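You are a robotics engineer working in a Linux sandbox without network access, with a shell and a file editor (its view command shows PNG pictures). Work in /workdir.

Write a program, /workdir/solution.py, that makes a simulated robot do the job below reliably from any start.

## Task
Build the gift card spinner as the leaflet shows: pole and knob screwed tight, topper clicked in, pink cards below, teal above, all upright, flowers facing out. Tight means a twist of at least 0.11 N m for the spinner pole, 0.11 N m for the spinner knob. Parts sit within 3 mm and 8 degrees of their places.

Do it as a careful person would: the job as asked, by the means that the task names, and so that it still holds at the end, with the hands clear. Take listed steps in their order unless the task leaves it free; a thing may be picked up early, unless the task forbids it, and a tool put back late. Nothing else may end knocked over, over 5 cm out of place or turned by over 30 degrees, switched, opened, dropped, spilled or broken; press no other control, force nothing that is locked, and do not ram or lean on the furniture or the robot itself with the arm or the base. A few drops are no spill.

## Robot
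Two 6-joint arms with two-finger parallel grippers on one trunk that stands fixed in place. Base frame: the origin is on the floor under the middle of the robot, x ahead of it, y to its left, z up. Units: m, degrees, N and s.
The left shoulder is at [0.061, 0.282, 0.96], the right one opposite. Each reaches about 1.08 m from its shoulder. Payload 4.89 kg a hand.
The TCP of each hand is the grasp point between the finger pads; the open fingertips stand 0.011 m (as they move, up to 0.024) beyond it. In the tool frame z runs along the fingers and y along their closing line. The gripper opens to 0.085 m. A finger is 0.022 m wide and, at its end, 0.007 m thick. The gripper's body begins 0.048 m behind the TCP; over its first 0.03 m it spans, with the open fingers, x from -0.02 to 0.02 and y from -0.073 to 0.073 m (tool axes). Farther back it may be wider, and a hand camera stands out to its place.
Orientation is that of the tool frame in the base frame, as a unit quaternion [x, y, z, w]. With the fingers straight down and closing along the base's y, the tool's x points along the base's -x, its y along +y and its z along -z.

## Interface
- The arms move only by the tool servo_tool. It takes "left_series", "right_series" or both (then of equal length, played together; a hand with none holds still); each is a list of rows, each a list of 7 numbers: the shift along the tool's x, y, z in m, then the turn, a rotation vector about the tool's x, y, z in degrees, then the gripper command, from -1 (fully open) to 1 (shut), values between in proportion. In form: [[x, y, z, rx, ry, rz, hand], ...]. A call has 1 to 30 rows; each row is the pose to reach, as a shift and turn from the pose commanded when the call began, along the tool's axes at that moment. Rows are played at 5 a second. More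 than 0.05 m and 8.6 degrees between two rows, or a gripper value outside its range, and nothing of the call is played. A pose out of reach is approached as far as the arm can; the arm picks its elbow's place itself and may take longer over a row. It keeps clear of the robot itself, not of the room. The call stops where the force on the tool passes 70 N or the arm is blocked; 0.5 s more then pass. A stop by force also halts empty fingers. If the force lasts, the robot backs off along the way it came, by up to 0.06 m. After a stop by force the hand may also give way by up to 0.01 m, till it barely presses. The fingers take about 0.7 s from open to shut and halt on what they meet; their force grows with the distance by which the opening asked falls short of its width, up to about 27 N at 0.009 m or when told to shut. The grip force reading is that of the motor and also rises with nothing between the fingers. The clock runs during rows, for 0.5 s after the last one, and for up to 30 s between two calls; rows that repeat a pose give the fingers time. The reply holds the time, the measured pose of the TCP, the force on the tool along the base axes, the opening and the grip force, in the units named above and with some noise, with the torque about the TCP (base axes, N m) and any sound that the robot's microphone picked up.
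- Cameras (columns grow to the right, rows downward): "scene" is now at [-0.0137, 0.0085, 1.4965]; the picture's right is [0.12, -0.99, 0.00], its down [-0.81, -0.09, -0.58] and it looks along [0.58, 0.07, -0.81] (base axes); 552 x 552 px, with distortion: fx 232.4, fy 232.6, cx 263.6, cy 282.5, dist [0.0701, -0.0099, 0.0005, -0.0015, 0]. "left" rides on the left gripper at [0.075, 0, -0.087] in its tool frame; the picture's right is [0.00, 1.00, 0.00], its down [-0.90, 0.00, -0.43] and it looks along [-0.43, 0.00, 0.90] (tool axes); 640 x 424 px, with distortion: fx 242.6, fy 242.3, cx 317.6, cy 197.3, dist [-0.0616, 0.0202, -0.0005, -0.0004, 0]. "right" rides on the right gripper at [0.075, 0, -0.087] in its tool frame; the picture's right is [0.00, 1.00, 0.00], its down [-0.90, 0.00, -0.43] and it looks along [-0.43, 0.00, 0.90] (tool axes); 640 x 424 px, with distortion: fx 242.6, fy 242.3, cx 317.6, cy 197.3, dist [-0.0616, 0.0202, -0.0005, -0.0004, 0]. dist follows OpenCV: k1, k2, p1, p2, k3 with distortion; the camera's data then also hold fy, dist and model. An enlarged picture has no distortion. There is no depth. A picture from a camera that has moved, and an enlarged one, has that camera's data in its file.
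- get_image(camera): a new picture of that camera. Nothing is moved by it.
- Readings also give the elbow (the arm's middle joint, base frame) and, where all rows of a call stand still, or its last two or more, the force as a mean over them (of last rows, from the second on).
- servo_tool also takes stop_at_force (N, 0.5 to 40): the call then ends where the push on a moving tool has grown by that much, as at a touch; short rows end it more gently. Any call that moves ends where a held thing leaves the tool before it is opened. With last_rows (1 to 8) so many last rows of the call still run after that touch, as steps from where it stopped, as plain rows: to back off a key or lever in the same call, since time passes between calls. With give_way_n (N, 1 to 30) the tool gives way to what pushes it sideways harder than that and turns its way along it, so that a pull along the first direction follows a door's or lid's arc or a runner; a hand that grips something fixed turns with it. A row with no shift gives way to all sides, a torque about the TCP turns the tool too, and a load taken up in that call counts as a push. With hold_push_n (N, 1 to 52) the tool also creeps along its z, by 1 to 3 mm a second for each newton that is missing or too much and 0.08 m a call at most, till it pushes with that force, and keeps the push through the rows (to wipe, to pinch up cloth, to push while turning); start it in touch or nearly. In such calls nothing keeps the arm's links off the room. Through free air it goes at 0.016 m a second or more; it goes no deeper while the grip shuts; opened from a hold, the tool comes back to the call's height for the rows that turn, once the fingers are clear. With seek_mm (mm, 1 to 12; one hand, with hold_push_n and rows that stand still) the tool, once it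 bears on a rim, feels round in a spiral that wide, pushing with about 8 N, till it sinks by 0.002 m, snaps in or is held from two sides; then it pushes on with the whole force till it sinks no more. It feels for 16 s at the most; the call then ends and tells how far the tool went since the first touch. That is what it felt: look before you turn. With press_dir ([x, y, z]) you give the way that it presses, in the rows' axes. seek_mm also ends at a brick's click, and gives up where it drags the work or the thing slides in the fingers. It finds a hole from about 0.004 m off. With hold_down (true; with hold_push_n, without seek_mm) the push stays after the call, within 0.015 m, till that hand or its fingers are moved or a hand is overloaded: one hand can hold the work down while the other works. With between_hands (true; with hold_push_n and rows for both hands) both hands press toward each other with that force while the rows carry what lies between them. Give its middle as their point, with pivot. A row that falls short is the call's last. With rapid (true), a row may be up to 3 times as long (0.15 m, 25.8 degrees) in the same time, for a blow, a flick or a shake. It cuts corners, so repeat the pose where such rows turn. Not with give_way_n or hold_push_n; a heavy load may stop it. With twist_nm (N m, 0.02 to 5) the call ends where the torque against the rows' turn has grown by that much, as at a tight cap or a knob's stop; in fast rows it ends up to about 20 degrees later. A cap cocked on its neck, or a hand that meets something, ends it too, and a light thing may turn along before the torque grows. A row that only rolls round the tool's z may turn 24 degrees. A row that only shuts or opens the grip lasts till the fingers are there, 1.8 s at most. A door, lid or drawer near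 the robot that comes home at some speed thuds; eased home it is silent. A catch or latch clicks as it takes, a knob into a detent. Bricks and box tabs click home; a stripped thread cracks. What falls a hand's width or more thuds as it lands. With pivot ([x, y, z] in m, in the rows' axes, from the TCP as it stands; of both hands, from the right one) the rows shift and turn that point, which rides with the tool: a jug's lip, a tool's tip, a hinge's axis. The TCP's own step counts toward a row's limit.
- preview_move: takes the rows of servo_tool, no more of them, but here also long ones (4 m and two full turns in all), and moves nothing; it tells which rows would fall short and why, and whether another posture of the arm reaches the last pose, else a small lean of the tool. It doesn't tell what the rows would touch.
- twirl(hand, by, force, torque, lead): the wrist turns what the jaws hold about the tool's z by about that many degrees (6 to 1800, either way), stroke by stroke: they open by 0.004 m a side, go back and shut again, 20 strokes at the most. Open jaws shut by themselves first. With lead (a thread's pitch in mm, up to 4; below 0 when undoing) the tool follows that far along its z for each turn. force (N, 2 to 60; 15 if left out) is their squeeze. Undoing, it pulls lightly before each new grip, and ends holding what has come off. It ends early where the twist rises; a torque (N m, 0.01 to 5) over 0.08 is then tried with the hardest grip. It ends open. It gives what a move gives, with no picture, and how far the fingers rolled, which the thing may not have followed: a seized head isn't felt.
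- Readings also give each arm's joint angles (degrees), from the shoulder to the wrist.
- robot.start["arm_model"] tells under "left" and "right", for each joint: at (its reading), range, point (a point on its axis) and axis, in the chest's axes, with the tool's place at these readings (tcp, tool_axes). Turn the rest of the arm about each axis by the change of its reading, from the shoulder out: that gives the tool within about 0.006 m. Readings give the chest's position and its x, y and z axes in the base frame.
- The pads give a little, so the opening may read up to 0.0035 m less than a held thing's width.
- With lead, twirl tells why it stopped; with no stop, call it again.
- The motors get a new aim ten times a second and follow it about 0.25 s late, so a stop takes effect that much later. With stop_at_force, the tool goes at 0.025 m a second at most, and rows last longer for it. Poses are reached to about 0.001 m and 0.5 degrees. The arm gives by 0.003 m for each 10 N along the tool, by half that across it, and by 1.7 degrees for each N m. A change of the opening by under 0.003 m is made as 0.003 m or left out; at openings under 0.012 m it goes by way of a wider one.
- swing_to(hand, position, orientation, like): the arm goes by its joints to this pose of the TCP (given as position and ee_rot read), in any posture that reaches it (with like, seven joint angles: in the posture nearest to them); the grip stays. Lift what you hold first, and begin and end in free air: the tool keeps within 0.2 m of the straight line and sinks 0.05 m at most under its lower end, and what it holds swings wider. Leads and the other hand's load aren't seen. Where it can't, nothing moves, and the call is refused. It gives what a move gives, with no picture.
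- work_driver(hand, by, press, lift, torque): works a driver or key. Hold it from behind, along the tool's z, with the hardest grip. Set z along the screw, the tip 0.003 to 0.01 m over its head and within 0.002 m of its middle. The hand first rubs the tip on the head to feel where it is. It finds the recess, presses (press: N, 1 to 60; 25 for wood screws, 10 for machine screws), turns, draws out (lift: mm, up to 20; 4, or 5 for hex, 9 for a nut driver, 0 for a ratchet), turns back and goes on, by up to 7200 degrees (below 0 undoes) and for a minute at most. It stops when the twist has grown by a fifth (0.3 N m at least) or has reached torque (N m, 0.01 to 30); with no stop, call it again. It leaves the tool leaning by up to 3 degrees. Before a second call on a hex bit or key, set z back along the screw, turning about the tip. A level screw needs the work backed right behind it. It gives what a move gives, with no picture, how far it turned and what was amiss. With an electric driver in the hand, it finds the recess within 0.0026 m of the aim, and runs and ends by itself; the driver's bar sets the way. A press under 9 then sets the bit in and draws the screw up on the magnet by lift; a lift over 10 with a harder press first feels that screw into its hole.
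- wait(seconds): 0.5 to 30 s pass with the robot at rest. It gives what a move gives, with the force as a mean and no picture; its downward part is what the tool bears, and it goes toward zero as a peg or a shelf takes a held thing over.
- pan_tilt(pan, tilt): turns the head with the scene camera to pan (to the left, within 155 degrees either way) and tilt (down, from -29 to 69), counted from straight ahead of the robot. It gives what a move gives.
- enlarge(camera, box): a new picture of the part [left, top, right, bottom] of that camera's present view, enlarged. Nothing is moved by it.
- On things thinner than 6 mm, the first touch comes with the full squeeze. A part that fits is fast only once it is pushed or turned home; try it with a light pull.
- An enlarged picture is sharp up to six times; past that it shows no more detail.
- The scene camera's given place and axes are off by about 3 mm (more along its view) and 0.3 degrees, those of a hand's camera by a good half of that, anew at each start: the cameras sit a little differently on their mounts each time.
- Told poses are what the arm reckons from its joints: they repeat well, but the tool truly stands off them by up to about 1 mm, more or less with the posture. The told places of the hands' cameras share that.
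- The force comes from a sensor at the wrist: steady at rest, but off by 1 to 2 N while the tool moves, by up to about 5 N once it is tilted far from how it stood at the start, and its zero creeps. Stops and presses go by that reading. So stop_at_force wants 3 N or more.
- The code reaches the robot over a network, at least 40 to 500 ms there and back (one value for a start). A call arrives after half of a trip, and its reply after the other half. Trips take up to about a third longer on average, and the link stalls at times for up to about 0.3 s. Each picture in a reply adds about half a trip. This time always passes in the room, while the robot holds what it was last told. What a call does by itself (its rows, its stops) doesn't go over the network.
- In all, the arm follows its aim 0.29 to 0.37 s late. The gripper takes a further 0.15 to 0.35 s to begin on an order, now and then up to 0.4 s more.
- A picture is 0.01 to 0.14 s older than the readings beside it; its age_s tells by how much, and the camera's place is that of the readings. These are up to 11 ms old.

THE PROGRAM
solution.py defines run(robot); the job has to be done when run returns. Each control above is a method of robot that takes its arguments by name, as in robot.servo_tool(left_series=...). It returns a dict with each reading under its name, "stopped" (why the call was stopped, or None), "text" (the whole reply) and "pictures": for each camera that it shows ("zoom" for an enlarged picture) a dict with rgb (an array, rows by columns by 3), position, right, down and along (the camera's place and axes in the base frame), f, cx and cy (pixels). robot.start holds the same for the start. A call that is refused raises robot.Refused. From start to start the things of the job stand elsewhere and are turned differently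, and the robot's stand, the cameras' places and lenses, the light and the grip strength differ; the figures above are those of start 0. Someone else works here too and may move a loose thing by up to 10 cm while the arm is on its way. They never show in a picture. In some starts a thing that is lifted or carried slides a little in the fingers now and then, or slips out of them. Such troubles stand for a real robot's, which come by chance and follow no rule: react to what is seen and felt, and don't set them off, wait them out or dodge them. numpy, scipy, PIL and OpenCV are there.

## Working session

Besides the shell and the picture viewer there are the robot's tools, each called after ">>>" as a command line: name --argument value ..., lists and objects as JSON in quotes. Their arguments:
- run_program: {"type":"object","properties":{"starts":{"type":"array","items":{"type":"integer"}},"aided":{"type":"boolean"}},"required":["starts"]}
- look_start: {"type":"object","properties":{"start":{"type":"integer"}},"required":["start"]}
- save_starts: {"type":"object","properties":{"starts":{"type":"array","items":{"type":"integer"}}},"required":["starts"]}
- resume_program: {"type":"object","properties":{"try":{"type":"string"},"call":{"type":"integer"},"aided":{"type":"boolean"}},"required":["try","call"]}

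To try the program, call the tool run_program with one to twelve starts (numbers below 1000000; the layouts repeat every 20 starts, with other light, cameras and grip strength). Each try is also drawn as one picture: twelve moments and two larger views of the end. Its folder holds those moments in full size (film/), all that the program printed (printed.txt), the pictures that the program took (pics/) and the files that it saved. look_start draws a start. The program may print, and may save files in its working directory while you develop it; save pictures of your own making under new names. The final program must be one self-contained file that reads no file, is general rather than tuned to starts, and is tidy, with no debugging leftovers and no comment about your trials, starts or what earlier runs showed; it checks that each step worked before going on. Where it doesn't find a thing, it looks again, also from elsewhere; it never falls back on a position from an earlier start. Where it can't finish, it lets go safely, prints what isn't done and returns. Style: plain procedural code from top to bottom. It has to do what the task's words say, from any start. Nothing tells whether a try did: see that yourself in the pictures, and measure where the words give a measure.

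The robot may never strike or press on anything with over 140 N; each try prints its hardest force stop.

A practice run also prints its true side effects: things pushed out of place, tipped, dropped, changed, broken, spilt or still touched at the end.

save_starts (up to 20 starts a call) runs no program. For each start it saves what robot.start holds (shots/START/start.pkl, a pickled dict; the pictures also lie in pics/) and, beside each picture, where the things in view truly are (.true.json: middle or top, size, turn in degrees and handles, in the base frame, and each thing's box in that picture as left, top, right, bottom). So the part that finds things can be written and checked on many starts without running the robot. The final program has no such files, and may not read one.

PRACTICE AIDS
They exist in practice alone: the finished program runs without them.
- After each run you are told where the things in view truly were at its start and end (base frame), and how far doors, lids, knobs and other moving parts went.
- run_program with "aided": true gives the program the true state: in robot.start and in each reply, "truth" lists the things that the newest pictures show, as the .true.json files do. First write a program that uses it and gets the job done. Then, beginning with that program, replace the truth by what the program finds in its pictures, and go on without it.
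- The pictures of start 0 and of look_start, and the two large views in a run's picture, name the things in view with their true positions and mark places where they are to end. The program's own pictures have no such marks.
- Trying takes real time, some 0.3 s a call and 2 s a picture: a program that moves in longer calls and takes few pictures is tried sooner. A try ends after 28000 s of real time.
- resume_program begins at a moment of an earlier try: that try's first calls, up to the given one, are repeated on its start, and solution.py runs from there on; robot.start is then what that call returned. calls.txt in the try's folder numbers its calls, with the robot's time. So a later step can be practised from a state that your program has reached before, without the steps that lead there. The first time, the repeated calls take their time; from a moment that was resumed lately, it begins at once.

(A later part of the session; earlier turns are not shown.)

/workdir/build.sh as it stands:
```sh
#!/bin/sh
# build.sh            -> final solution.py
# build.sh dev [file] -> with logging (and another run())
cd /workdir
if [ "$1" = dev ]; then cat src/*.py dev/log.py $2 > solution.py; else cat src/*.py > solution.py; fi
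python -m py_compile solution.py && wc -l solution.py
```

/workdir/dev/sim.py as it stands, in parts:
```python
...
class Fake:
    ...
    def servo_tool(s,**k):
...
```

>>> run_program --starts '[200,201,202,203,204,205,206,207,208,209]'

```text
start 200: the program ran to its end; ended at 1234 s after 459 calls; force stops 0; side effects: none; picture: runs/026_start200/film.png
truly, at the start (base frame, m): spinner foot middle [0.876, 0.076, 0.777], turned -104.0 degrees; bearing ring middle [0.597, 0.159, 0.746], turned -2.0 degrees; card carousel middle [0.733, 0.273, 0.757], turned -75.0 degrees; gift card pack middle [0.652, 0.414, 0.786], turned -88.0 degrees; gift card pack middle [0.744, 0.418, 0.786], turned -88.0 degrees; gift card pack middle [0.745, -0.321, 0.786], turned -70.0 degrees; gift card pack middle [0.789, -0.305, 0.786], turned -70.0 degrees; card carousel middle [0.726, -0.115, 0.757], turned 60.0 degrees; gift card pack middle [0.698, 0.416, 0.786], turned -88.0 degrees; gift card pack middle [0.79, 0.42, 0.786], turned -88.0 degrees; gift card pack middle [0.702, -0.337, 0.786], turned -70.0 degrees; gift card pack middle [0.832, -0.289, 0.786], turned -70.0 degrees; spinner pole middle [0.844, -0.097, 0.803], turned -129.0 degrees; spinner knob middle [0.714, 0.157, 0.754], turned -74.0 degrees; price topper middle [0.974, -0.074, 0.746], turned 99.0 degrees; slotted card holder middle [0.767, -0.313, 0.752], turned -70.0 degrees
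truly, at the end (base frame, m): spinner foot middle [0.709, 0.034, 0.777], turned -110.0 degrees; bearing ring middle [0.708, 0.034, 0.762], turned -68.0 degrees; card carousel middle [0.709, 0.034, 0.785], turned -157.0 degrees; gift card pack middle [0.757, 0.054, 0.81], turned 113.0 degrees; gift card pack middle [0.69, 0.082, 0.81], turned -157.0 degrees; gift card pack middle [0.662, 0.013, 0.81], turned -67.0 degrees; gift card pack middle [0.73, -0.014, 0.81], turned 23.0 degrees; card carousel middle [0.709, 0.034, 0.9], turned 21.0 degrees; gift card pack middle [0.758, 0.053, 0.925], turned 111.0 degrees; gift card pack middle [0.69, 0.083, 0.925], turned -159.0 degrees; gift card pack middle [0.661, 0.015, 0.925], turned -69.0 degrees; gift card pack middle [0.728, -0.015, 0.925], turned 21.0 degrees; spinner pole middle [0.709, 0.034, 0.866], turned -102.0 degrees; spinner knob middle [0.709, 0.034, 0.936], turned 150.0 degrees; price topper middle [0.709, 0.034, 0.968], turned 111.0 degrees
Setback: the spinner is not where it was
The spinner is built.

start 201: the program ran to its end; ended at 1077 s after 381 calls; force stops 0; side effects: none; picture: runs/026_start201/film.png
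truly, at the start (base frame, m): spinner foot middle [0.833, 0.112, 0.777], turned -103.0 degrees; bearing ring middle [0.551, 0.21, 0.746], turned -149.0 degrees; card carousel middle [0.684, 0.322, 0.757], turned 71.0 degrees; gift card pack middle [0.621, 0.47, 0.786], turned -73.0 degrees; gift card pack middle [0.71, 0.497, 0.786], turned -73.0 degrees; gift card pack middle [0.771, -0.241, 0.786], turned -56.0 degrees; gift card pack middle [0.809, -0.215, 0.786], turned -56.0 degrees; card carousel middle [0.647, 0.079, 0.757], turned -63.0 degrees; gift card pack middle [0.666, 0.484, 0.786], turned -73.0 degrees; gift card pack middle [0.754, 0.51, 0.786], turned -73.0 degrees; gift card pack middle [0.732, -0.266, 0.786], turned -56.0 degrees; gift card pack middle [0.847, -0.19, 0.786], turned -56.0 degrees; spinner pole middle [0.775, -0.01, 0.803], turned -64.0 degrees; spinner knob middle [0.66, 0.199, 0.754], turned -131.0 degrees; price topper middle [0.594, -0.066, 0.746], turned 69.0 degrees; slotted card holder middle [0.688, 0.49, 0.752], turned -73.0 degrees
truly, at the end (base frame, m): spinner foot middle [0.684, 0.078, 0.777], turned -134.0 degrees; bearing ring middle [0.684, 0.078, 0.762], turned 180.0 degrees; card carousel middle [0.683, 0.078, 0.785], turned 92.0 degrees; gift card pack middle [0.681, 0.13, 0.81], turned -178.0 degrees; gift card pack middle [0.632, 0.076, 0.81], turned -88.0 degrees; gift card pack middle [0.685, 0.026, 0.81], turned 2.0 degrees; gift card pack middle [0.735, 0.08, 0.81], turned 92.0 degrees; card carousel middle [0.684, 0.078, 0.9], turned -86.0 degrees; gift card pack middle [0.736, 0.082, 0.925], turned 94.0 degrees; gift card pack middle [0.68, 0.13, 0.925], turned -176.0 degrees; gift card pack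 middle [0.632, 0.075, 0.925], turned -86.0 degrees; gift card pack middle [0.687, 0.026, 0.925], turned 4.0 degrees; spinner pole middle [0.684, 0.078, 0.866], turned -61.0 degrees; spinner knob middle [0.684, 0.078, 0.936], turned 156.0 degrees; price topper middle [0.684, 0.078, 0.968], turned 93.0 degrees; slotted card holder middle [0.688, 0.49, 0.752], turned -73.0 degrees
The spinner is built.

start 202: the program ran to its end; ended at 1117 s after 404 calls; force stops 0; side effects: none; picture: runs/026_start202/film.png
truly, at the start (base frame, m): spinner foot middle [0.764, 0.031, 0.777], turned -168.0 degrees; bearing ring middle [0.872, 0.158, 0.746], turned 128.0 degrees; card carousel middle [0.686, 0.221, 0.757], turned -56.0 degrees; gift card pack middle [0.749, 0.365, 0.786], turned -57.0 degrees; gift card pack middle [0.826, 0.415, 0.786], turned -57.0 degrees; gift card pack middle [0.723, -0.277, 0.786], turned -112.0 degrees; gift card pack middle [0.765, -0.294, 0.786], turned -112.0 degrees; card carousel middle [0.725, -0.141, 0.757], turned 179.0 degrees; gift card pack middle [0.788, 0.39, 0.786], turned -57.0 degrees; gift card pack middle [0.865, 0.44, 0.786], turned -57.0 degrees; gift card pack middle [0.68, -0.26, 0.786], turned -112.0 degrees; gift card pack middle [0.808, -0.311, 0.786], turned -112.0 degrees; spinner pole middle [0.838, -0.089, 0.803], turned -86.0 degrees; spinner knob middle [0.918, 0.098, 0.754], turned -153.0 degrees; price topper middle [0.922, -0.099, 0.746], turned 74.0 degrees; slotted card holder middle [0.744, -0.285, 0.752], turned -112.0 degrees
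truly, at the end (base frame, m): spinner foot middle [0.729, 0.016, 0.777], turned 175.0 degrees; bearing ring middle [0.729, 0.016, 0.762], turned 142.0 degrees; card carousel middle [0.73, 0.016, 0.785], turned -166.0 degrees; gift card pack middle [0.78, 0.029, 0.81], turned 105.0 degrees; gift card pack middle [0.717, 0.066, 0.81], turned -166.0 degrees; gift card pack middle [0.68, 0.003, 0.81], turned -76.0 degrees; gift card pack middle [0.744, -0.034, 0.81], turned 14.0 degrees; card carousel middle [0.729, 0.017, 0.9], turned -170.0 degrees; gift card pack middle [0.78, 0.025, 0.925], turned 100.0 degrees; gift card pack middle [0.72, 0.067, 0.925], turned -170.0 degrees; gift card pack middle [0.678, 0.006, 0.925], turned -80.0 degrees; gift card pack middle [0.739, -0.035, 0.925], turned 10.0 degrees; spinner pole middle [0.729, 0.016, 0.866], turned -70.0 degrees; spinner knob middle [0.729, 0.016, 0.936], turned 111.0 degrees; price topper middle [0.729, 0.016, 0.968], turned 98.0 degrees
The spinner is built.

start 203: the program ran to its end; ended at 1156 s after 424 calls; force stops 0; side effects: none; picture: runs/026_start203/film.png
truly, at the start (base frame, m): spinner foot middle [0.873, -0.063, 0.777], turned -3.0 degrees; bearing ring middle [0.954, 0.201, 0.746], turned -4.0 degrees; card carousel middle [0.757, 0.14, 0.757], turned 113.0 degrees; gift card pack middle [0.725, 0.343, 0.786], turned -80.0 degrees; gift card pack middle [0.816, 0.359, 0.786], turned -80.0 degrees; gift card pack middle [0.755, -0.357, 0.786], turned -107.0 degrees; gift card pack middle [0.799, -0.371, 0.786], turned -107.0 degrees; card carousel middle [0.669, -0.053, 0.757], turned 146.0 degrees; gift card pack middle [0.771, 0.351, 0.786], turned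 -80.0 degrees; gift card pack middle [0.861, 0.367, 0.786], turned -80.0 degrees; gift card pack middle [0.711, -0.343, 0.786], turned -107.0 degrees; gift card pack middle [0.843, -0.384, 0.786], turned -107.0 degrees; spinner pole middle [0.766, -0.204, 0.803], turned -97.0 degrees; spinner knob middle [0.612, 0.363, 0.754], turned 25.0 degrees; price topper middle [0.615, -0.312, 0.746], turned 161.0 degrees; slotted card holder middle [0.777, -0.364, 0.752], turned -107.0 degrees
truly, at the end (base frame, m): spinner foot middle [0.729, -0.012, 0.777], turned -19.0 degrees; bearing ring middle [0.729, -0.012, 0.762], turned -49.0 degrees; card carousel middle [0.729, -0.012, 0.9], turned -168.0 degrees; gift card pack middle [0.779, 0.0, 0.81], turned 104.0 degrees; gift card pack middle [0.716, 0.038, 0.81], turned -166.0 degrees; gift card pack middle [0.679, -0.023, 0.81], turned -76.0 degrees; gift card pack middle [0.741, -0.062, 0.81], turned 14.0 degrees; card carousel middle [0.729, -0.012, 0.785], turned 104.0 degrees; gift card pack middle [0.779, 0.0, 0.925], turned 103.0 degrees; gift card pack middle [0.717, 0.039, 0.925], turned -168.0 degrees; gift card pack middle [0.678, -0.023, 0.925], turned -78.0 degrees; gift card pack middle [0.74, -0.063, 0.925], turned 13.0 degrees; spinner pole middle [0.729, -0.012, 0.866], turned -78.0 degrees; spinner knob middle [0.729, -0.012, 0.936], turned 57.0 degrees; price topper middle [0.729, -0.012, 0.968], turned 102.0 degrees
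The spinner is built.

start 204: the program ran to its end; ended at 1207 s after 440 calls; force stops 0; side effects: none; picture: runs/026_start204/film.png
truly, at the start (base frame, m): spinner foot middle [0.785, -0.083, 0.777], turned -90.0 degrees; bearing ring middle [0.903, -0.05, 0.746], turned 156.0 degrees; card carousel middle [0.705, 0.096, 0.757], turned 3.0 degrees; gift card pack middle [0.699, 0.23, 0.786], turned -72.0 degrees; gift card pack middle [0.786, 0.258, 0.786], turned -72.0 degrees; gift card pack middle [0.849, -0.442, 0.786], turned -87.0 degrees; gift card pack middle [0.895, -0.44, 0.786], turned -87.0 degrees; card carousel middle [0.686, -0.261, 0.757], turned 107.0 degrees; gift card pack middle [0.743, 0.244, 0.786], turned -72.0 degrees; gift card pack middle [0.83, 0.273, 0.786], turned -72.0 degrees; gift card pack middle [0.803, -0.445, 0.786], turned -87.0 degrees; gift card pack middle [0.941, -0.437, 0.786], turned -87.0 degrees; spinner pole middle [0.84, -0.202, 0.803], turned -89.0 degrees; spinner knob middle [0.94, 0.231, 0.754], turned 2.0 degrees; price topper middle [0.919, -0.124, 0.746], turned -87.0 degrees; slotted card holder middle [0.764, 0.251, 0.752], turned -72.0 degrees
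truly, at the end (base frame, m): spinner foot middle [0.7, -0.056, 0.777], turned -100.0 degrees; bearing ring middle [0.701, -0.055, 0.762], turned 87.0 degrees; card carousel middle [0.701, -0.055, 0.9], turned 18.0 degrees; gift card pack middle [0.749, -0.038, 0.81], turned 109.0 degrees; gift card pack middle [0.684, -0.006, 0.81], turned -161.0 degrees; gift card pack middle [0.652, -0.072, 0.81], turned -71.0 degrees; gift card pack middle [0.716, -0.104, 0.81], turned 19.0 degrees; card carousel middle [0.7, -0.055, 0.785], turned 109.0 degrees; gift card pack middle [0.75, -0.038, 0.925], turned 109.0 degrees; gift card pack middle [0.686, -0.006, 0.925], turned -162.0 degrees; gift card pack middle [0.651, -0.072, 0.925], turned -72.0 degrees; gift card pack middle [0.717, -0.104, 0.925], turned 18.0 degrees; spinner pole middle [0.7, -0.056, 0.866], turned -69.0 degrees; spinner knob middle [0.7, -0.056, 0.936], turned 138.0 degrees; price topper middle [0.7, -0.056, 0.968], turned 107.0 degrees
Setback: the topper does not go in
The spinner is built.

start 205: the program ran to its end; ended at 1249 s after 430 calls; force stops 0; side effects: none; picture: runs/026_start205/film.png
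truly, at the start (base frame, m): spinner foot middle [0.577, -0.114, 0.777], turned -1.0 degrees; bearing ring middle [0.773, 0.211, 0.746], turned -94.0 degrees; card carousel middle [0.628, 0.101, 0.757], turned -74.0 degrees; gift card pack middle [0.57, 0.265, 0.786], turned -59.0 degrees; gift card pack middle [0.649, 0.312, 0.786], turned -59.0 degrees; gift card pack middle [0.714, -0.47, 0.786], turned -63.0 degrees; gift card pack middle [0.755, -0.449, 0.786], turned -63.0 degrees; card carousel middle [0.596, -0.299, 0.757], turned -87.0 degrees; gift card pack middle [0.61, 0.289, 0.786], turned -59.0 degrees; gift card pack middle [0.689, 0.336, 0.786], turned -59.0 degrees; gift card pack middle [0.674, -0.491, 0.786], turned -63.0 degrees; gift card pack middle [0.796, -0.427, 0.786], turned -63.0 degrees; spinner pole middle [0.692, -0.288, 0.803], turned -117.0 degrees; spinner knob middle [0.728, -0.223, 0.754], turned -13.0 degrees; price topper middle [0.835, -0.199, 0.746], turned -108.0 degrees; slotted card holder middle [0.63, 0.301, 0.752], turned -59.0 degrees
truly, at the end (base frame, m): spinner foot middle [0.577, -0.113, 0.777], turned -1.0 degrees; bearing ring middle [0.577, -0.113, 0.762], turned -124.0 degrees; card carousel middle [0.577, -0.113, 0.9], turned -63.0 degrees; gift card pack middle [0.621, -0.086, 0.81], turned 121.0 degrees; gift card pack middle [0.551, -0.068, 0.81], turned -149.0 degrees; gift card pack middle [0.604, -0.157, 0.81], turned 30.0 degrees; gift card pack middle [0.532, -0.139, 0.81], turned -59.0 degrees; card carousel middle [0.577, -0.113, 0.785], turned -59.0 degrees; gift card pack middle [0.623, -0.089, 0.925], turned 116.0 degrees; gift card pack middle [0.554, -0.066, 0.925], turned -153.0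 degrees; gift card pack middle [0.531, -0.136, 0.925], turned -63.0 degrees; gift card pack middle [0.6, -0.16, 0.925], turned 26.0 degrees; spinner pole middle [0.577, -0.113, 0.866], turned -86.0 degrees; spinner knob middle [0.577, -0.113, 0.936], turned 8.0 degrees; price topper middle [0.577, -0.113, 0.968], turned 115.0 degrees; slotted card holder middle [0.63, 0.301, 0.752], turned -59.0 degrees
Setback: the carousel is not where it was
The spinner is built.

start 206: the program ran to its end; ended at 1089 s after 397 calls; force stops 0; side effects: none; picture: runs/026_start206/film.png
truly, at the start (base frame, m): spinner foot middle [0.812, 0.162, 0.777], turned -65.0 degrees; bearing ring middle [0.6, 0.1, 0.746], turned -69.0 degrees; card carousel middle [0.609, 0.245, 0.757], turned -11.0 degrees; gift card pack middle [0.718, 0.382, 0.786], turned -84.0 degrees; gift card pack middle [0.81, 0.392, 0.786], turned -84.0 degrees; gift card pack middle [0.672, -0.29, 0.786], turned -51.0 degrees; gift card pack middle [0.708, -0.261, 0.786], turned -51.0 degrees; card carousel middle [0.644, -0.021, 0.757], turned 0.0 degrees; gift card pack middle [0.764, 0.387, 0.786], turned -84.0 degrees; gift card pack middle [0.856, 0.397, 0.786], turned -84.0 degrees; gift card pack middle [0.636, -0.319, 0.786], turned -51.0 degrees; gift card pack middle [0.743, -0.232, 0.786], turned -51.0 degrees; spinner pole middle [0.827, -0.025, 0.803], turned -119.0 degrees; spinner knob middle [0.639, 0.491, 0.754], turned -157.0 degrees; price topper middle [0.901, -0.09, 0.746], turned 161.0 degrees; slotted card holder middle [0.69, -0.276, 0.752], turned -51.0 degrees
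truly, at the end (base frame, m): spinner foot middle [0.71, 0.041, 0.777], turned -96.0 degrees; bearing ring middle [0.709, 0.041, 0.762], turned -68.0 degrees; card carousel middle [0.709, 0.041, 0.785], turned 1.0 degrees; gift card pack middle [0.708, 0.093, 0.81], turned -179.0 degrees; gift card pack middle [0.657, 0.04, 0.81], turned -88.0 degrees; gift card pack middle [0.71, -0.01, 0.81], turned 1.0 degrees; gift card pack middle [0.761, 0.042, 0.81], turned 91.0 degrees; card carousel middle [0.71, 0.042, 0.9], turned 2.0 degrees; gift card pack middle [0.761, 0.045, 0.925], turned 92.0 degrees; gift card pack middle [0.707, 0.093, 0.925], turned -178.0 degrees; gift card pack middle [0.658, 0.039, 0.925], turned -87.0 degrees; gift card pack middle [0.712, -0.01, 0.925], turned 2.0 degrees; spinner pole middle [0.71, 0.041, 0.866], turned -117.0 degrees; spinner knob middle [0.71, 0.041, 0.936], turned 154.0 degrees; price topper middle [0.71, 0.041, 0.968], turned 93.0 degrees
The spinner is built.

start 207: the program ran to its end; ended at 1237 s after 395 calls; force stops 0; side effects: none; picture: runs/026_start207/film.png
truly, at the start (base frame, m): spinner foot middle [0.685, -0.021, 0.777], turned -16.0 degrees; bearing ring middle [0.958, 0.168, 0.746], turned 115.0 degrees; card carousel middle [0.855, 0.154, 0.757], turned -86.0 degrees; gift card pack middle [0.576, 0.308, 0.786], turned -67.0 degrees; gift card pack middle [0.661, 0.345, 0.786], turned -67.0 degrees; gift card pack middle [0.628, -0.381, 0.786], turned -103.0 degrees; gift card pack middle [0.672, -0.391, 0.786], turned -103.0 degrees; card carousel middle [0.618, -0.202, 0.757], turned -82.0 degrees; gift card pack middle [0.619, 0.327, 0.786], turned -67.0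 degrees; gift card pack middle [0.703, 0.363, 0.786], turned -67.0 degrees; gift card pack middle [0.583, -0.37, 0.786], turned -103.0 degrees; gift card pack middle [0.717, -0.402, 0.786], turned -103.0 degrees; spinner pole middle [0.719, -0.232, 0.803], turned -62.0 degrees; spinner knob middle [0.552, 0.005, 0.754], turned 46.0 degrees; price topper middle [0.805, -0.346, 0.746], turned 129.0 degrees; slotted card holder middle [0.64, 0.336, 0.752], turned -67.0 degrees
truly, at the end (base frame, m): spinner foot middle [0.684, -0.021, 0.777], turned -18.0 degrees; bearing ring middle [0.684, -0.021, 0.762], turned 79.0 degrees; card carousel middle [0.685, -0.021, 0.9], turned -154.0 degrees; gift card pack middle [0.731, 0.001, 0.81], turned 115.0 degrees; gift card pack middle [0.662, 0.026, 0.81], turned -155.0 degrees; gift card pack middle [0.706, -0.067, 0.81], turned 25.0 degrees; gift card pack middle [0.638, -0.043, 0.81], turned -65.0 degrees; card carousel middle [0.684, -0.021, 0.785], turned -65.0 degrees; gift card pack middle [0.731, 0.002, 0.925], turned 116.0 degrees; gift card pack middle [0.661, 0.026, 0.925], turned -153.0 degrees; gift card pack middle [0.708, -0.067, 0.925], turned 26.0 degrees; gift card pack middle [0.639, -0.045, 0.925], turned -64.0 degrees; spinner pole middle [0.684, -0.021, 0.866], turned -31.0 degrees; spinner knob middle [0.684, -0.021, 0.936], turned 152.0 degrees; price topper middle [0.684, -0.021, 0.968], turned 115.0 degrees; slotted card holder middle [0.65, -0.386, 0.752], turned -103.0 degrees
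The spinner is built.

start 208: the program ran to its end; ended at 1132 s after 407 calls; force stops 0; side effects: none; picture: runs/026_start208/film.png
truly, at the start (base frame, m): spinner foot middle [0.715, 0.02, 0.777], turned -69.0 degrees; bearing ring middle [0.52, 0.047, 0.746], turned 127.0 degrees; card carousel middle [0.574, 0.217, 0.757], turned -176.0 degrees; gift card pack middle [0.567, 0.434, 0.786], turned -118.0 degrees; gift card pack middle [0.648, 0.39, 0.786], turned -118.0 degrees; gift card pack middle [0.684, -0.323, 0.786], turned -109.0 degrees; gift card pack middle [0.728, -0.337, 0.786], turned -109.0 degrees; card carousel middle [0.553, -0.173, 0.757], turned -22.0 degrees; gift card pack middle [0.607, 0.412, 0.786], turned -118.0 degrees; gift card pack middle [0.688, 0.368, 0.786], turned -118.0 degrees; gift card pack middle [0.641, -0.308, 0.786], turned -109.0 degrees; gift card pack middle [0.772, -0.352, 0.786], turned -109.0 degrees; spinner pole middle [0.787, -0.115, 0.803], turned -86.0 degrees; spinner knob middle [0.847, 0.153, 0.754], turned 15.0 degrees; price topper middle [0.52, -0.367, 0.746], turned 72.0 degrees; sign block middle [0.78, -0.205, 0.751], turned -90.0 degrees
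truly, at the end (base frame, m): spinner foot middle [0.715, 0.02, 0.777], turned -69.0 degrees; bearing ring middle [0.715, 0.02, 0.762], turned 127.0 degrees; card carousel middle [0.716, 0.02, 0.785], turned 117.0 degrees; gift card pack middle [0.762, 0.044, 0.81], turned 117.0 degrees; gift card pack middle [0.67, -0.004, 0.81], turned -63.0 degrees; gift card pack middle [0.739, -0.026, 0.81], turned 27.0 degrees; gift card pack middle [0.692, 0.066, 0.81], turned -153.0 degrees; card carousel middle [0.716, 0.021, 0.9], turned 25.0 degrees; gift card pack middle [0.762, 0.044, 0.925], turned 116.0 degrees; gift card pack middle [0.694, 0.068, 0.925], turned -155.0 degrees; gift card pack middle [0.669, -0.002, 0.925], turned -65.0 degrees; gift card pack middle [0.738, -0.026, 0.925], turned 24.0 degrees; spinner pole middle [0.715, 0.02, 0.866], turned -55.0 degrees; spinner knob middle [0.715, 0.02, 0.936], turned -34.0 degrees; price topper middle [0.715, 0.02, 0.968], turned 114.0 degrees; slotted card holder middle [0.628, 0.401, 0.752], turned -118.0 degrees
Setback: the knob is not where it was
The spinner is built.

start 209: the program ran to its end; ended at 1065 s after 382 calls; force stops 0; side effects: none; picture: runs/026_start209/film.png
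truly, at the start (base frame, m): spinner foot middle [0.767, -0.037, 0.777], turned 39.0 degrees; bearing ring middle [0.695, 0.169, 0.746], turned -22.0 degrees; card carousel middle [0.568, 0.084, 0.757], turned 176.0 degrees; gift card pack middle [0.55, 0.248, 0.786], turned -74.0 degrees; gift card pack middle [0.639, 0.273, 0.786], turned -74.0 degrees; gift card pack middle [0.659, -0.461, 0.786], turned -97.0 degrees; gift card pack middle [0.704, -0.466, 0.786], turned -97.0 degrees; card carousel middle [0.567, -0.237, 0.757], turned -88.0 degrees; gift card pack middle [0.594, 0.261, 0.786], turned -74.0 degrees; gift card pack middle [0.683, 0.285, 0.786], turned -74.0 degrees; gift card pack middle [0.613, -0.455, 0.786], turned -97.0 degrees; gift card pack middle [0.75, -0.472, 0.786], turned -97.0 degrees; spinner pole middle [0.774, -0.175, 0.803], turned -84.0 degrees; spinner knob middle [0.747, 0.112, 0.754], turned -145.0 degrees; price topper middle [0.695, -0.29, 0.746], turned -158.0 degrees; slotted card holder middle [0.617, 0.267, 0.752], turned -74.0 degrees
truly, at the end (base frame, m): spinner foot middle [0.729, -0.012, 0.777], turned 31.0 degrees; bearing ring middle [0.729, -0.012, 0.762], turned -61.0 degrees; card carousel middle [0.728, -0.012, 0.9], turned -164.0 degrees; gift card pack middle [0.777, 0.007, 0.81], turned 111.0 degrees; gift card pack middle [0.71, 0.037, 0.81], turned -159.0 degrees; gift card pack middle [0.68, -0.029, 0.81], turned -69.0 degrees; gift card pack middle [0.747, -0.06, 0.81], turned 21.0 degrees; card carousel middle [0.728, -0.012, 0.785], turned -69.0 degrees; gift card pack middle [0.779, 0.003, 0.925], turned 106.0 degrees; gift card pack middle [0.715, 0.039, 0.925], turned -165.0 degrees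; gift card pack middle [0.679, -0.026, 0.925], turned -74.0 degrees; gift card pack middle [0.743, -0.061, 0.925], turned 16.0 degrees; spinner pole middle [0.729, -0.012, 0.866], turned -63.0 degrees; spinner knob middle [0.729, -0.012, 0.936], turned 168.0 degrees; price topper middle [0.729, -0.012, 0.968], turned 107.0 degrees; slotted card holder middle [0.681, -0.464, 0.752], turned -97.0 degrees
The spinner is built.
```

```bash
cd /workdir && ls runs/026_start200 runs/026_start200/film; grep -n -i "twirl" runs/026_start200/calls.txt | cut -c1-400; head -c 1200 runs/026_start200/calls.txt
```

```text
runs/026_start200:
calls.txt
film
film.png
pics
printed.txt
solution.py

runs/026_start200/film:
00_0s.png
01_38s.png
02_64s.png
03_136s.png
04_174s.png
05_256s.png
06_323s.png
07_523s.png
08_650s.png
09_935s.png
10_1095s.png
11_1234s.png
175:175 448.8 s twirl
176:176 495.7 s twirl
326:326 871.2 s twirl
327:327 935.2 s twirl
328:328 970.5 s twirl
1 1.5 s servo_tool
2 5.3 s servo_tool
3 8.1 s servo_tool
4 8.3 s enlarge
5 8.5 s enlarge
6 9.7 s servo_tool
7 13.7 s servo_tool
8 17.7 s servo_tool
9 17.8 s enlarge
10 18.1 s enlarge
11 19.3 s servo_tool
12 23.2 s servo_tool
13 27.2 s servo_tool
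14 27.4 s enlarge
15 30.4 s servo_tool
16 30.6 s enlarge
17 33.1 s servo_tool
18 33.2 s enlarge
19 38.1 s servo_tool
20 39.7 s servo_tool
21 39.8 s enlarge
22 43.9 s servo_tool
23 44.0 s enlarge
24 45.1 s servo_tool
25 49.3 s servo_tool
26 53.3 s servo_tool
27 53.4 s enlarge
28 56.5 s servo_tool
29 56.6 s enlarge
30 59.1 s servo_tool
31 59.3 s enlarge
32 64.2 s servo_tool
33 65.7 s servo_tool
34 65.9 s enlarge
35 70.0 s servo_tool
36 70.1 s enlarge
37 100.2 s servo_tool
38 104.4 s servo_tool
39 109.5 s servo_tool
40 113.2 s servo_tool
41 113.4 s enlarge
42 115.0 s servo_tool
43 119.5 s servo_tool
44 119.7 s enlarge
45 121.1 s servo_tool
46 122.6 s servo_tool
47 124.6 s servo_tool
48 127.8 s servo_tool
49 128.0 s enlarge
50 130.1 s servo_tool
51 133.5 s servo_tool
52 135.9 s servo_tool
53 138.3 s servo_tool
54 140.3 s servo_tool
55 144.4 s servo_tool
56 144.6 s enlarge
57 146.1 s servo_tool
58 148.5 s servo_tool
59 148.6 s enlarge
60 150.3 s
```

View /workdir/runs/026_start204/film.png

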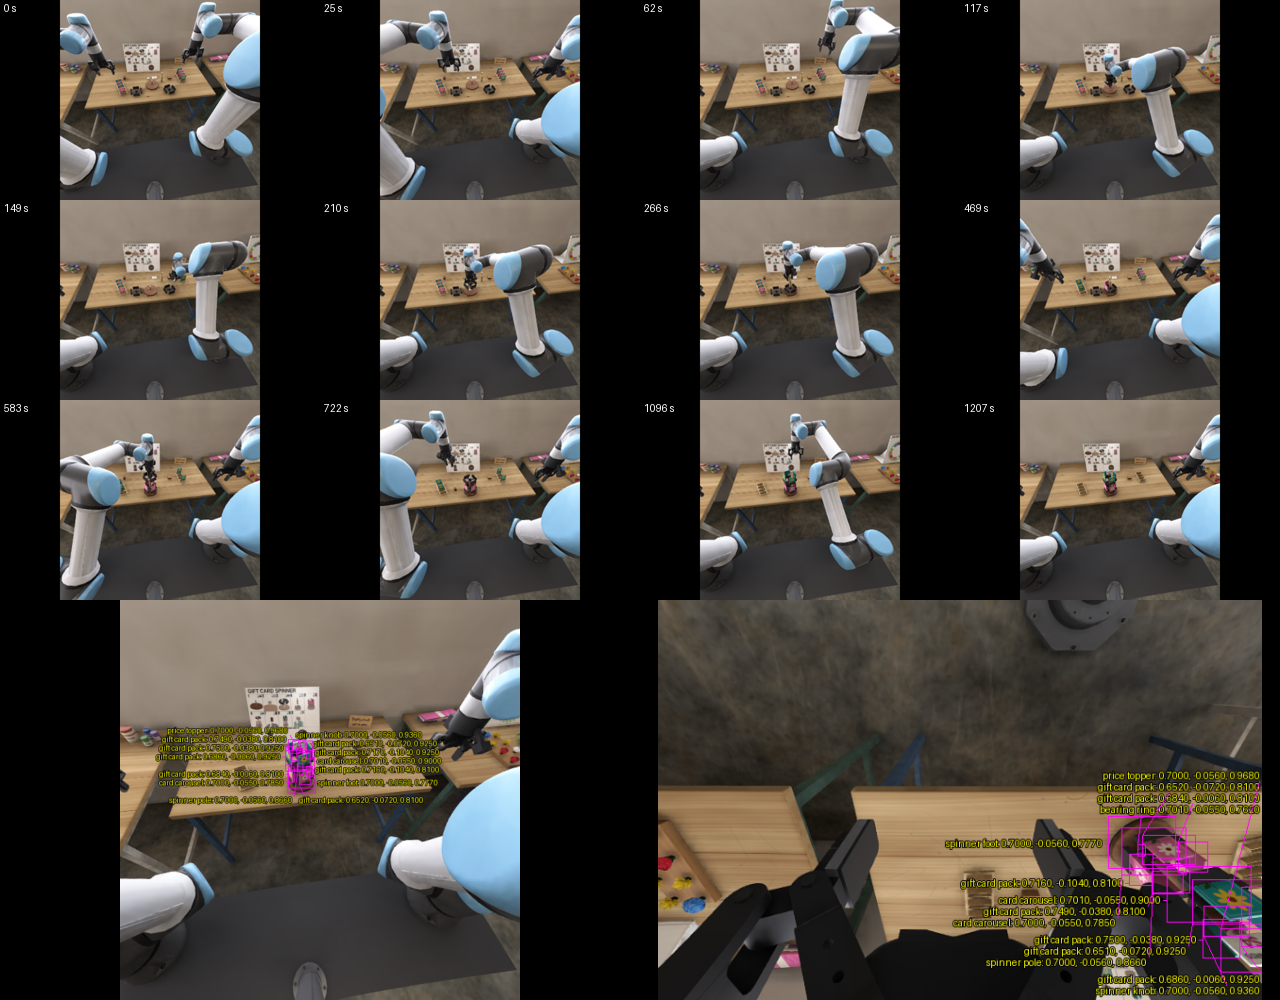

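```bash
cd /workdir && ls runs/026_start200/pics | tail -8; python3 - <<'E'
import glob, cv2, numpy as np
tiles=[]
for s in range(200,210):
    fs=sorted(glob.glob(f'runs/026_start{s}/pics/*zoom*.png')+glob.glob(f'runs/026_start{s}/pics/*zoom*.jpg'))
    a=cv2.imread(fs[-2]); 
    e=cv2.imread(sorted(glob.glob(f'runs/026_start{s}/film/11_*.png'))[0])
    h,w=a.shape[:2]; k=300/max(h,w); a=cv2.resize(a,None,fx=k,fy=k,interpolation=cv2.INTER_AREA)
    t=np.zeros((300,300,3),np.uint8); t[:a.shape[0],:a.shape[1]]=a[:300,:300]
    cv2.putText(t,str(s),(4,20),0,.7,(0,255,255),2); tiles.append(t)
    print(s, fs[-2], e.shape)
cv2.imwrite('m.png',np.vstack([np.hstack(tiles[:5]),np.hstack(tiles[5:])]))
E
```

```text
497_zoom.json
497_zoom.png
498_zoom.json
498_zoom.png
507_zoom.json
507_zoom.png
508_zoom.json
508_zoom.png
200 runs/026_start200/pics/507_zoom.png (400, 640, 3)
201 runs/026_start201/pics/423_zoom.png (400, 640, 3)
202 runs/026_start202/pics/448_zoom.png (400, 640, 3)
203 runs/026_start203/pics/468_zoom.png (400, 640, 3)
204 runs/026_start204/pics/486_zoom.png (400, 640, 3)
205 runs/026_start205/pics/476_zoom.png (400, 640, 3)
206 runs/026_start206/pics/440_zoom.png (400, 640, 3)
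207 runs/026_start207/pics/440_zoom.png (400, 640, 3)
208 runs/026_start208/pics/450_zoom.png (400, 640, 3)
209 runs/026_start209/pics/425_zoom.png (400, 640, 3)
```

View /workdir/m.png

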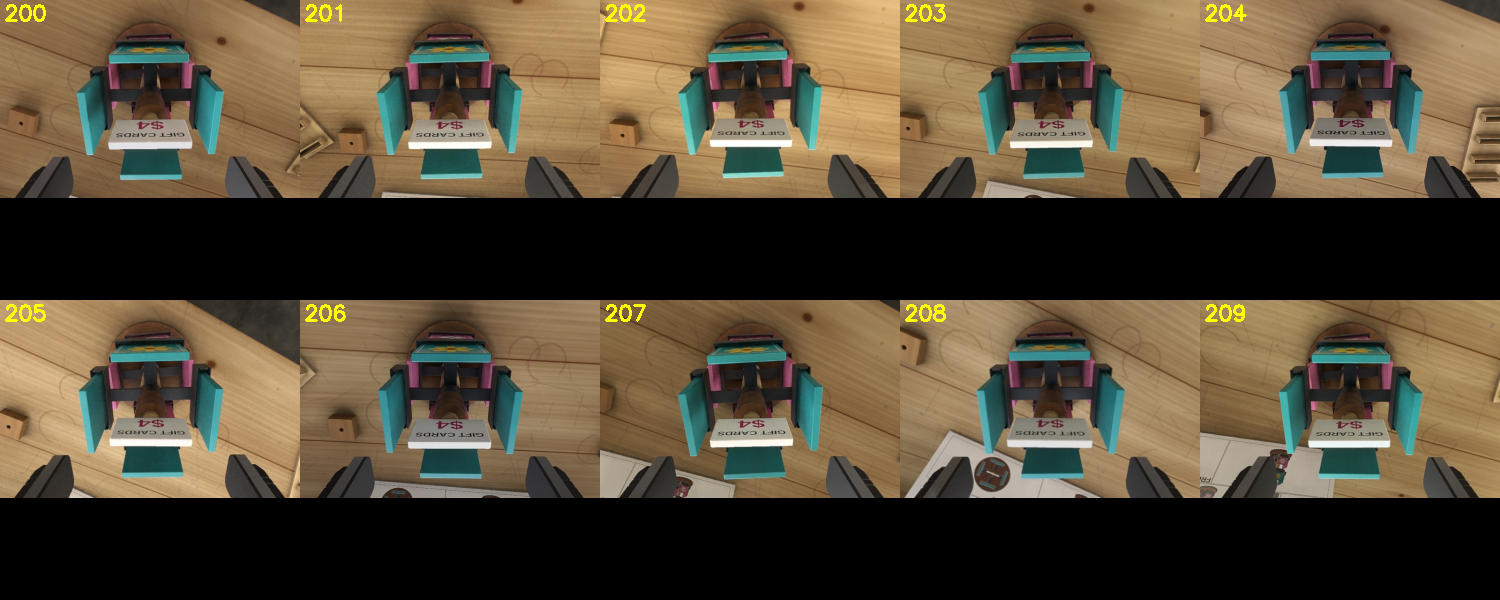

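```bash
cd /workdir && cat runs/02[1-5]_*/log.txt | grep -i "twirl" | sed -E 's/^\[[^]]*\] *//; s/[0-9]+(\.[0-9]+)?/N/g' | sort | uniq -c | sort -rn | head -12 | cut -c1-420; echo; grep -i "twirl" runs/025_start126/log.txt | cut -c1-500; echo
```

```text
    113 reply twirl ['fingers rolled: N', 'strokes: N'] 
     76 reply twirl ['fingers rolled: N', 'strokes: N', 'stopped: the twist at the wrist rose to the torque asked for'] 

[525 1430s]    reply twirl ['fingers rolled: 1040.0', 'strokes: 7'] 
[526 1477s]    reply twirl ['fingers rolled: 382.0', 'strokes: 5', 'stopped: the twist at the wrist rose to the torque asked for'] 
[661 1826s]    reply twirl ['fingers rolled: 1040.0', 'strokes: 7'] 
[662 1892s]    reply twirl ['fingers rolled: 900.0', 'strokes: 6'] 
[663 1927s]    reply twirl ['fingers rolled: 227.0', 'strokes: 4', 'stopped: the twist at the wrist rose to the torque asked for'] 
```

```bash
cd /workdir && cat > dev/undo.py <<'E'
import numpy as np
def run(robot):
    r = robot.start
    hand = min(("left", "right"), key=lambda h: r[h + "_grip_width"])
    print(hand, r[hand + "_position"], r[hand + "_grip_width"], r["text"][-260:].replace("\n", " | "))
    def go(rz, n=3):
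        return robot.servo_tool(**{hand + "_series": [[0, 0, 0, 0, 0, rz, 1]] * n})
    r = go(0, 8); zero = r[hand + "_moment"][2]
    print("grip", r[hand + "_grip_width"], r[hand + "_gripper_force"], "zero", zero)
    out = []
    for i in range(24):
        r = go(-0.25 if i < 16 else -3)
        out.append(round(r[hand + "_moment"][2] - zero, 3))
    print(out)
E
cp dev/undo.py solution.py; grep -n twirl runs/026_start208/calls.txt
```

```text
105:105 290.9 s twirl
106:106 336.8 s twirl
290:290 816.9 s twirl
291:291 879.4 s twirl
292:292 913.9 s twirl
```

>>> resume_program --try "026_start200" --call 328 --aided true

```text
start 200: the program ran to its end; ended at 1006 s after 25 calls; force stops 0; side effects: none; picture: runs/027_start200/film.png
truly, at the start (base frame, m): spinner foot middle [0.876, 0.076, 0.777], turned -104.0 degrees; bearing ring middle [0.597, 0.159, 0.746], turned -2.0 degrees; card carousel middle [0.733, 0.273, 0.757], turned -75.0 degrees; gift card pack middle [0.652, 0.414, 0.786], turned -88.0 degrees; gift card pack middle [0.744, 0.418, 0.786], turned -88.0 degrees; gift card pack middle [0.745, -0.321, 0.786], turned -70.0 degrees; gift card pack middle [0.789, -0.305, 0.786], turned -70.0 degrees; card carousel middle [0.726, -0.115, 0.757], turned 60.0 degrees; gift card pack middle [0.698, 0.416, 0.786], turned -88.0 degrees; gift card pack middle [0.79, 0.42, 0.786], turned -88.0 degrees; gift card pack middle [0.702, -0.337, 0.786], turned -70.0 degrees; gift card pack middle [0.832, -0.289, 0.786], turned -70.0 degrees; spinner pole middle [0.844, -0.097, 0.803], turned -129.0 degrees; spinner knob middle [0.714, 0.157, 0.754], turned -74.0 degrees; price topper middle [0.974, -0.074, 0.746], turned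 99.0 degrees; slotted card holder middle [0.767, -0.313, 0.752], turned -70.0 degrees
truly, at the end (base frame, m): spinner foot middle [0.709, 0.034, 0.777], turned -110.0 degrees; bearing ring middle [0.708, 0.034, 0.762], turned -68.0 degrees; card carousel middle [0.709, 0.034, 0.785], turned -157.0 degrees; gift card pack middle [0.757, 0.054, 0.81], turned 113.0 degrees; gift card pack middle [0.69, 0.082, 0.81], turned -157.0 degrees; gift card pack middle [0.662, 0.013, 0.81], turned -67.0 degrees; gift card pack middle [0.73, -0.014, 0.81], turned 23.0 degrees; card carousel middle [0.709, 0.034, 0.9], turned 21.0 degrees; gift card pack middle [0.698, 0.416, 0.786], turned -88.0 degrees; gift card pack middle [0.79, 0.42, 0.786], turned -88.0 degrees; gift card pack middle [0.702, -0.337, 0.786], turned -70.0 degrees; gift card pack middle [0.832, -0.289, 0.786], turned -70.0 degrees; spinner pole middle [0.709, 0.034, 0.866], turned -102.0 degrees; spinner knob middle [0.709, 0.034, 0.936], turned 150.0 degrees; price topper middle [0.974, -0.074, 0.746], turned 99.0 degrees; sign block middle [0.88, -0.155, 0.751], turned -90.0 degrees
right [0.4199, -0.4996, 1.0805] 0.04 ] | right_elbow: [-0.0579, -0.3331, 1.359] | chest position: [-0.0, 0.0, 0.96] | chest axes: [[1.0, 0.0, 0.0], [0.0, 1.0, 0.0], [0.0, 0.0, 1.0]] | head pan, tilt: [8.4, 44.2] | fingers rolled: 202.0 | strokes: 4 | stopped: the twist at the wrist rose to the torque asked for
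grip 0.0 27.6 zero -0.01
[0.0, 0.01, 0.0, 0.0, 0.0, 0.0, 0.0, 0.01, 0.01, 0.0, 0.01, 0.0, 0.01, 0.01, 0.0, 0.02, -0.01, 0.02, -0.01, 0.02, 0.02, 0.02, 0.03, 0.02]
```

```bash
cd /workdir && sed -i 's/hand = min(("left", "right"), key=lambda h: r\[h + "_grip_width"\])/hand = max(("left", "right"), key=lambda h: r[h + "_position"][0])/; s/, r\["text"\]\[-260:\].replace("\\n", " | ")//' dev/undo.py && cp dev/undo.py solution.py && head -6 solution.py
```

```text
import numpy as np
def run(robot):
    r = robot.start
    hand = max(("left", "right"), key=lambda h: r[h + "_position"][0])
    print(hand, r[hand + "_position"], r[hand + "_grip_width"])
    def go(rz, n=3):
```

>>> resume_program --try "026_start200" --call 328 --aided true

```text
start 200: the program ran to its end; ended at 1006 s after 25 calls; force stops 0; side effects: rack knob is still touched; picture: runs/028_start200/film.png
truly, at the start (base frame, m): spinner foot middle [0.876, 0.076, 0.777], turned -104.0 degrees; bearing ring middle [0.597, 0.159, 0.746], turned -2.0 degrees; card carousel middle [0.733, 0.273, 0.757], turned -75.0 degrees; gift card pack middle [0.652, 0.414, 0.786], turned -88.0 degrees; gift card pack middle [0.744, 0.418, 0.786], turned -88.0 degrees; gift card pack middle [0.745, -0.321, 0.786], turned -70.0 degrees; gift card pack middle [0.789, -0.305, 0.786], turned -70.0 degrees; card carousel middle [0.726, -0.115, 0.757], turned 60.0 degrees; gift card pack middle [0.698, 0.416, 0.786], turned -88.0 degrees; gift card pack middle [0.79, 0.42, 0.786], turned -88.0 degrees; gift card pack middle [0.702, -0.337, 0.786], turned -70.0 degrees; gift card pack middle [0.832, -0.289, 0.786], turned -70.0 degrees; spinner pole middle [0.844, -0.097, 0.803], turned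 -129.0 degrees; spinner knob middle [0.714, 0.157, 0.754], turned -74.0 degrees; price topper middle [0.974, -0.074, 0.746], turned 99.0 degrees; slotted card holder middle [0.767, -0.313, 0.752], turned -70.0 degrees
truly, at the end (base frame, m): spinner foot middle [0.709, 0.034, 0.777], turned -110.0 degrees; bearing ring middle [0.708, 0.033, 0.762], turned -68.0 degrees; card carousel middle [0.709, 0.034, 0.785], turned -157.0 degrees; gift card pack middle [0.757, 0.054, 0.81], turned 113.0 degrees; gift card pack middle [0.689, 0.082, 0.81], turned -157.0 degrees; gift card pack middle [0.662, 0.013, 0.81], turned -67.0 degrees; gift card pack middle [0.73, -0.014, 0.81], turned 23.0 degrees; card carousel middle [0.709, 0.033, 0.9], turned 21.0 degrees; gift card pack middle [0.698, 0.416, 0.786], turned -88.0 degrees; gift card pack middle [0.79, 0.42, 0.786], turned -88.0 degrees; gift card pack middle [0.702, -0.337, 0.786], turned -70.0 degrees; gift card pack middle [0.832, -0.289, 0.786], turned -70.0 degrees; spinner pole middle [0.709, 0.033, 0.867], turned -101.0 degrees; spinner knob middle [0.709, 0.033, 0.936], turned 177.0 degrees; price topper middle [0.974, -0.074, 0.746], turned 99.0 degrees; sign block middle [0.88, -0.155, 0.751], turned -90.0 degrees
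left [0.7097, 0.0316, 0.9568] 0.0416
grip 0.0276 34.8 zero -0.04
[-0.01, -0.01, -0.17, -0.18, -0.19, -0.18, -0.15, -0.14, -0.13, -0.19, -0.18, -0.16, -0.18, -0.17, -0.16, -0.15, -0.16, -0.12, -0.1, -0.08, -0.05, -0.04, 0.0, 0.01]
```

```bash
cd /workdir && ./build.sh && cmp solution.py final_11b.py && echo same
```

```text
1856 solution.py
same
```

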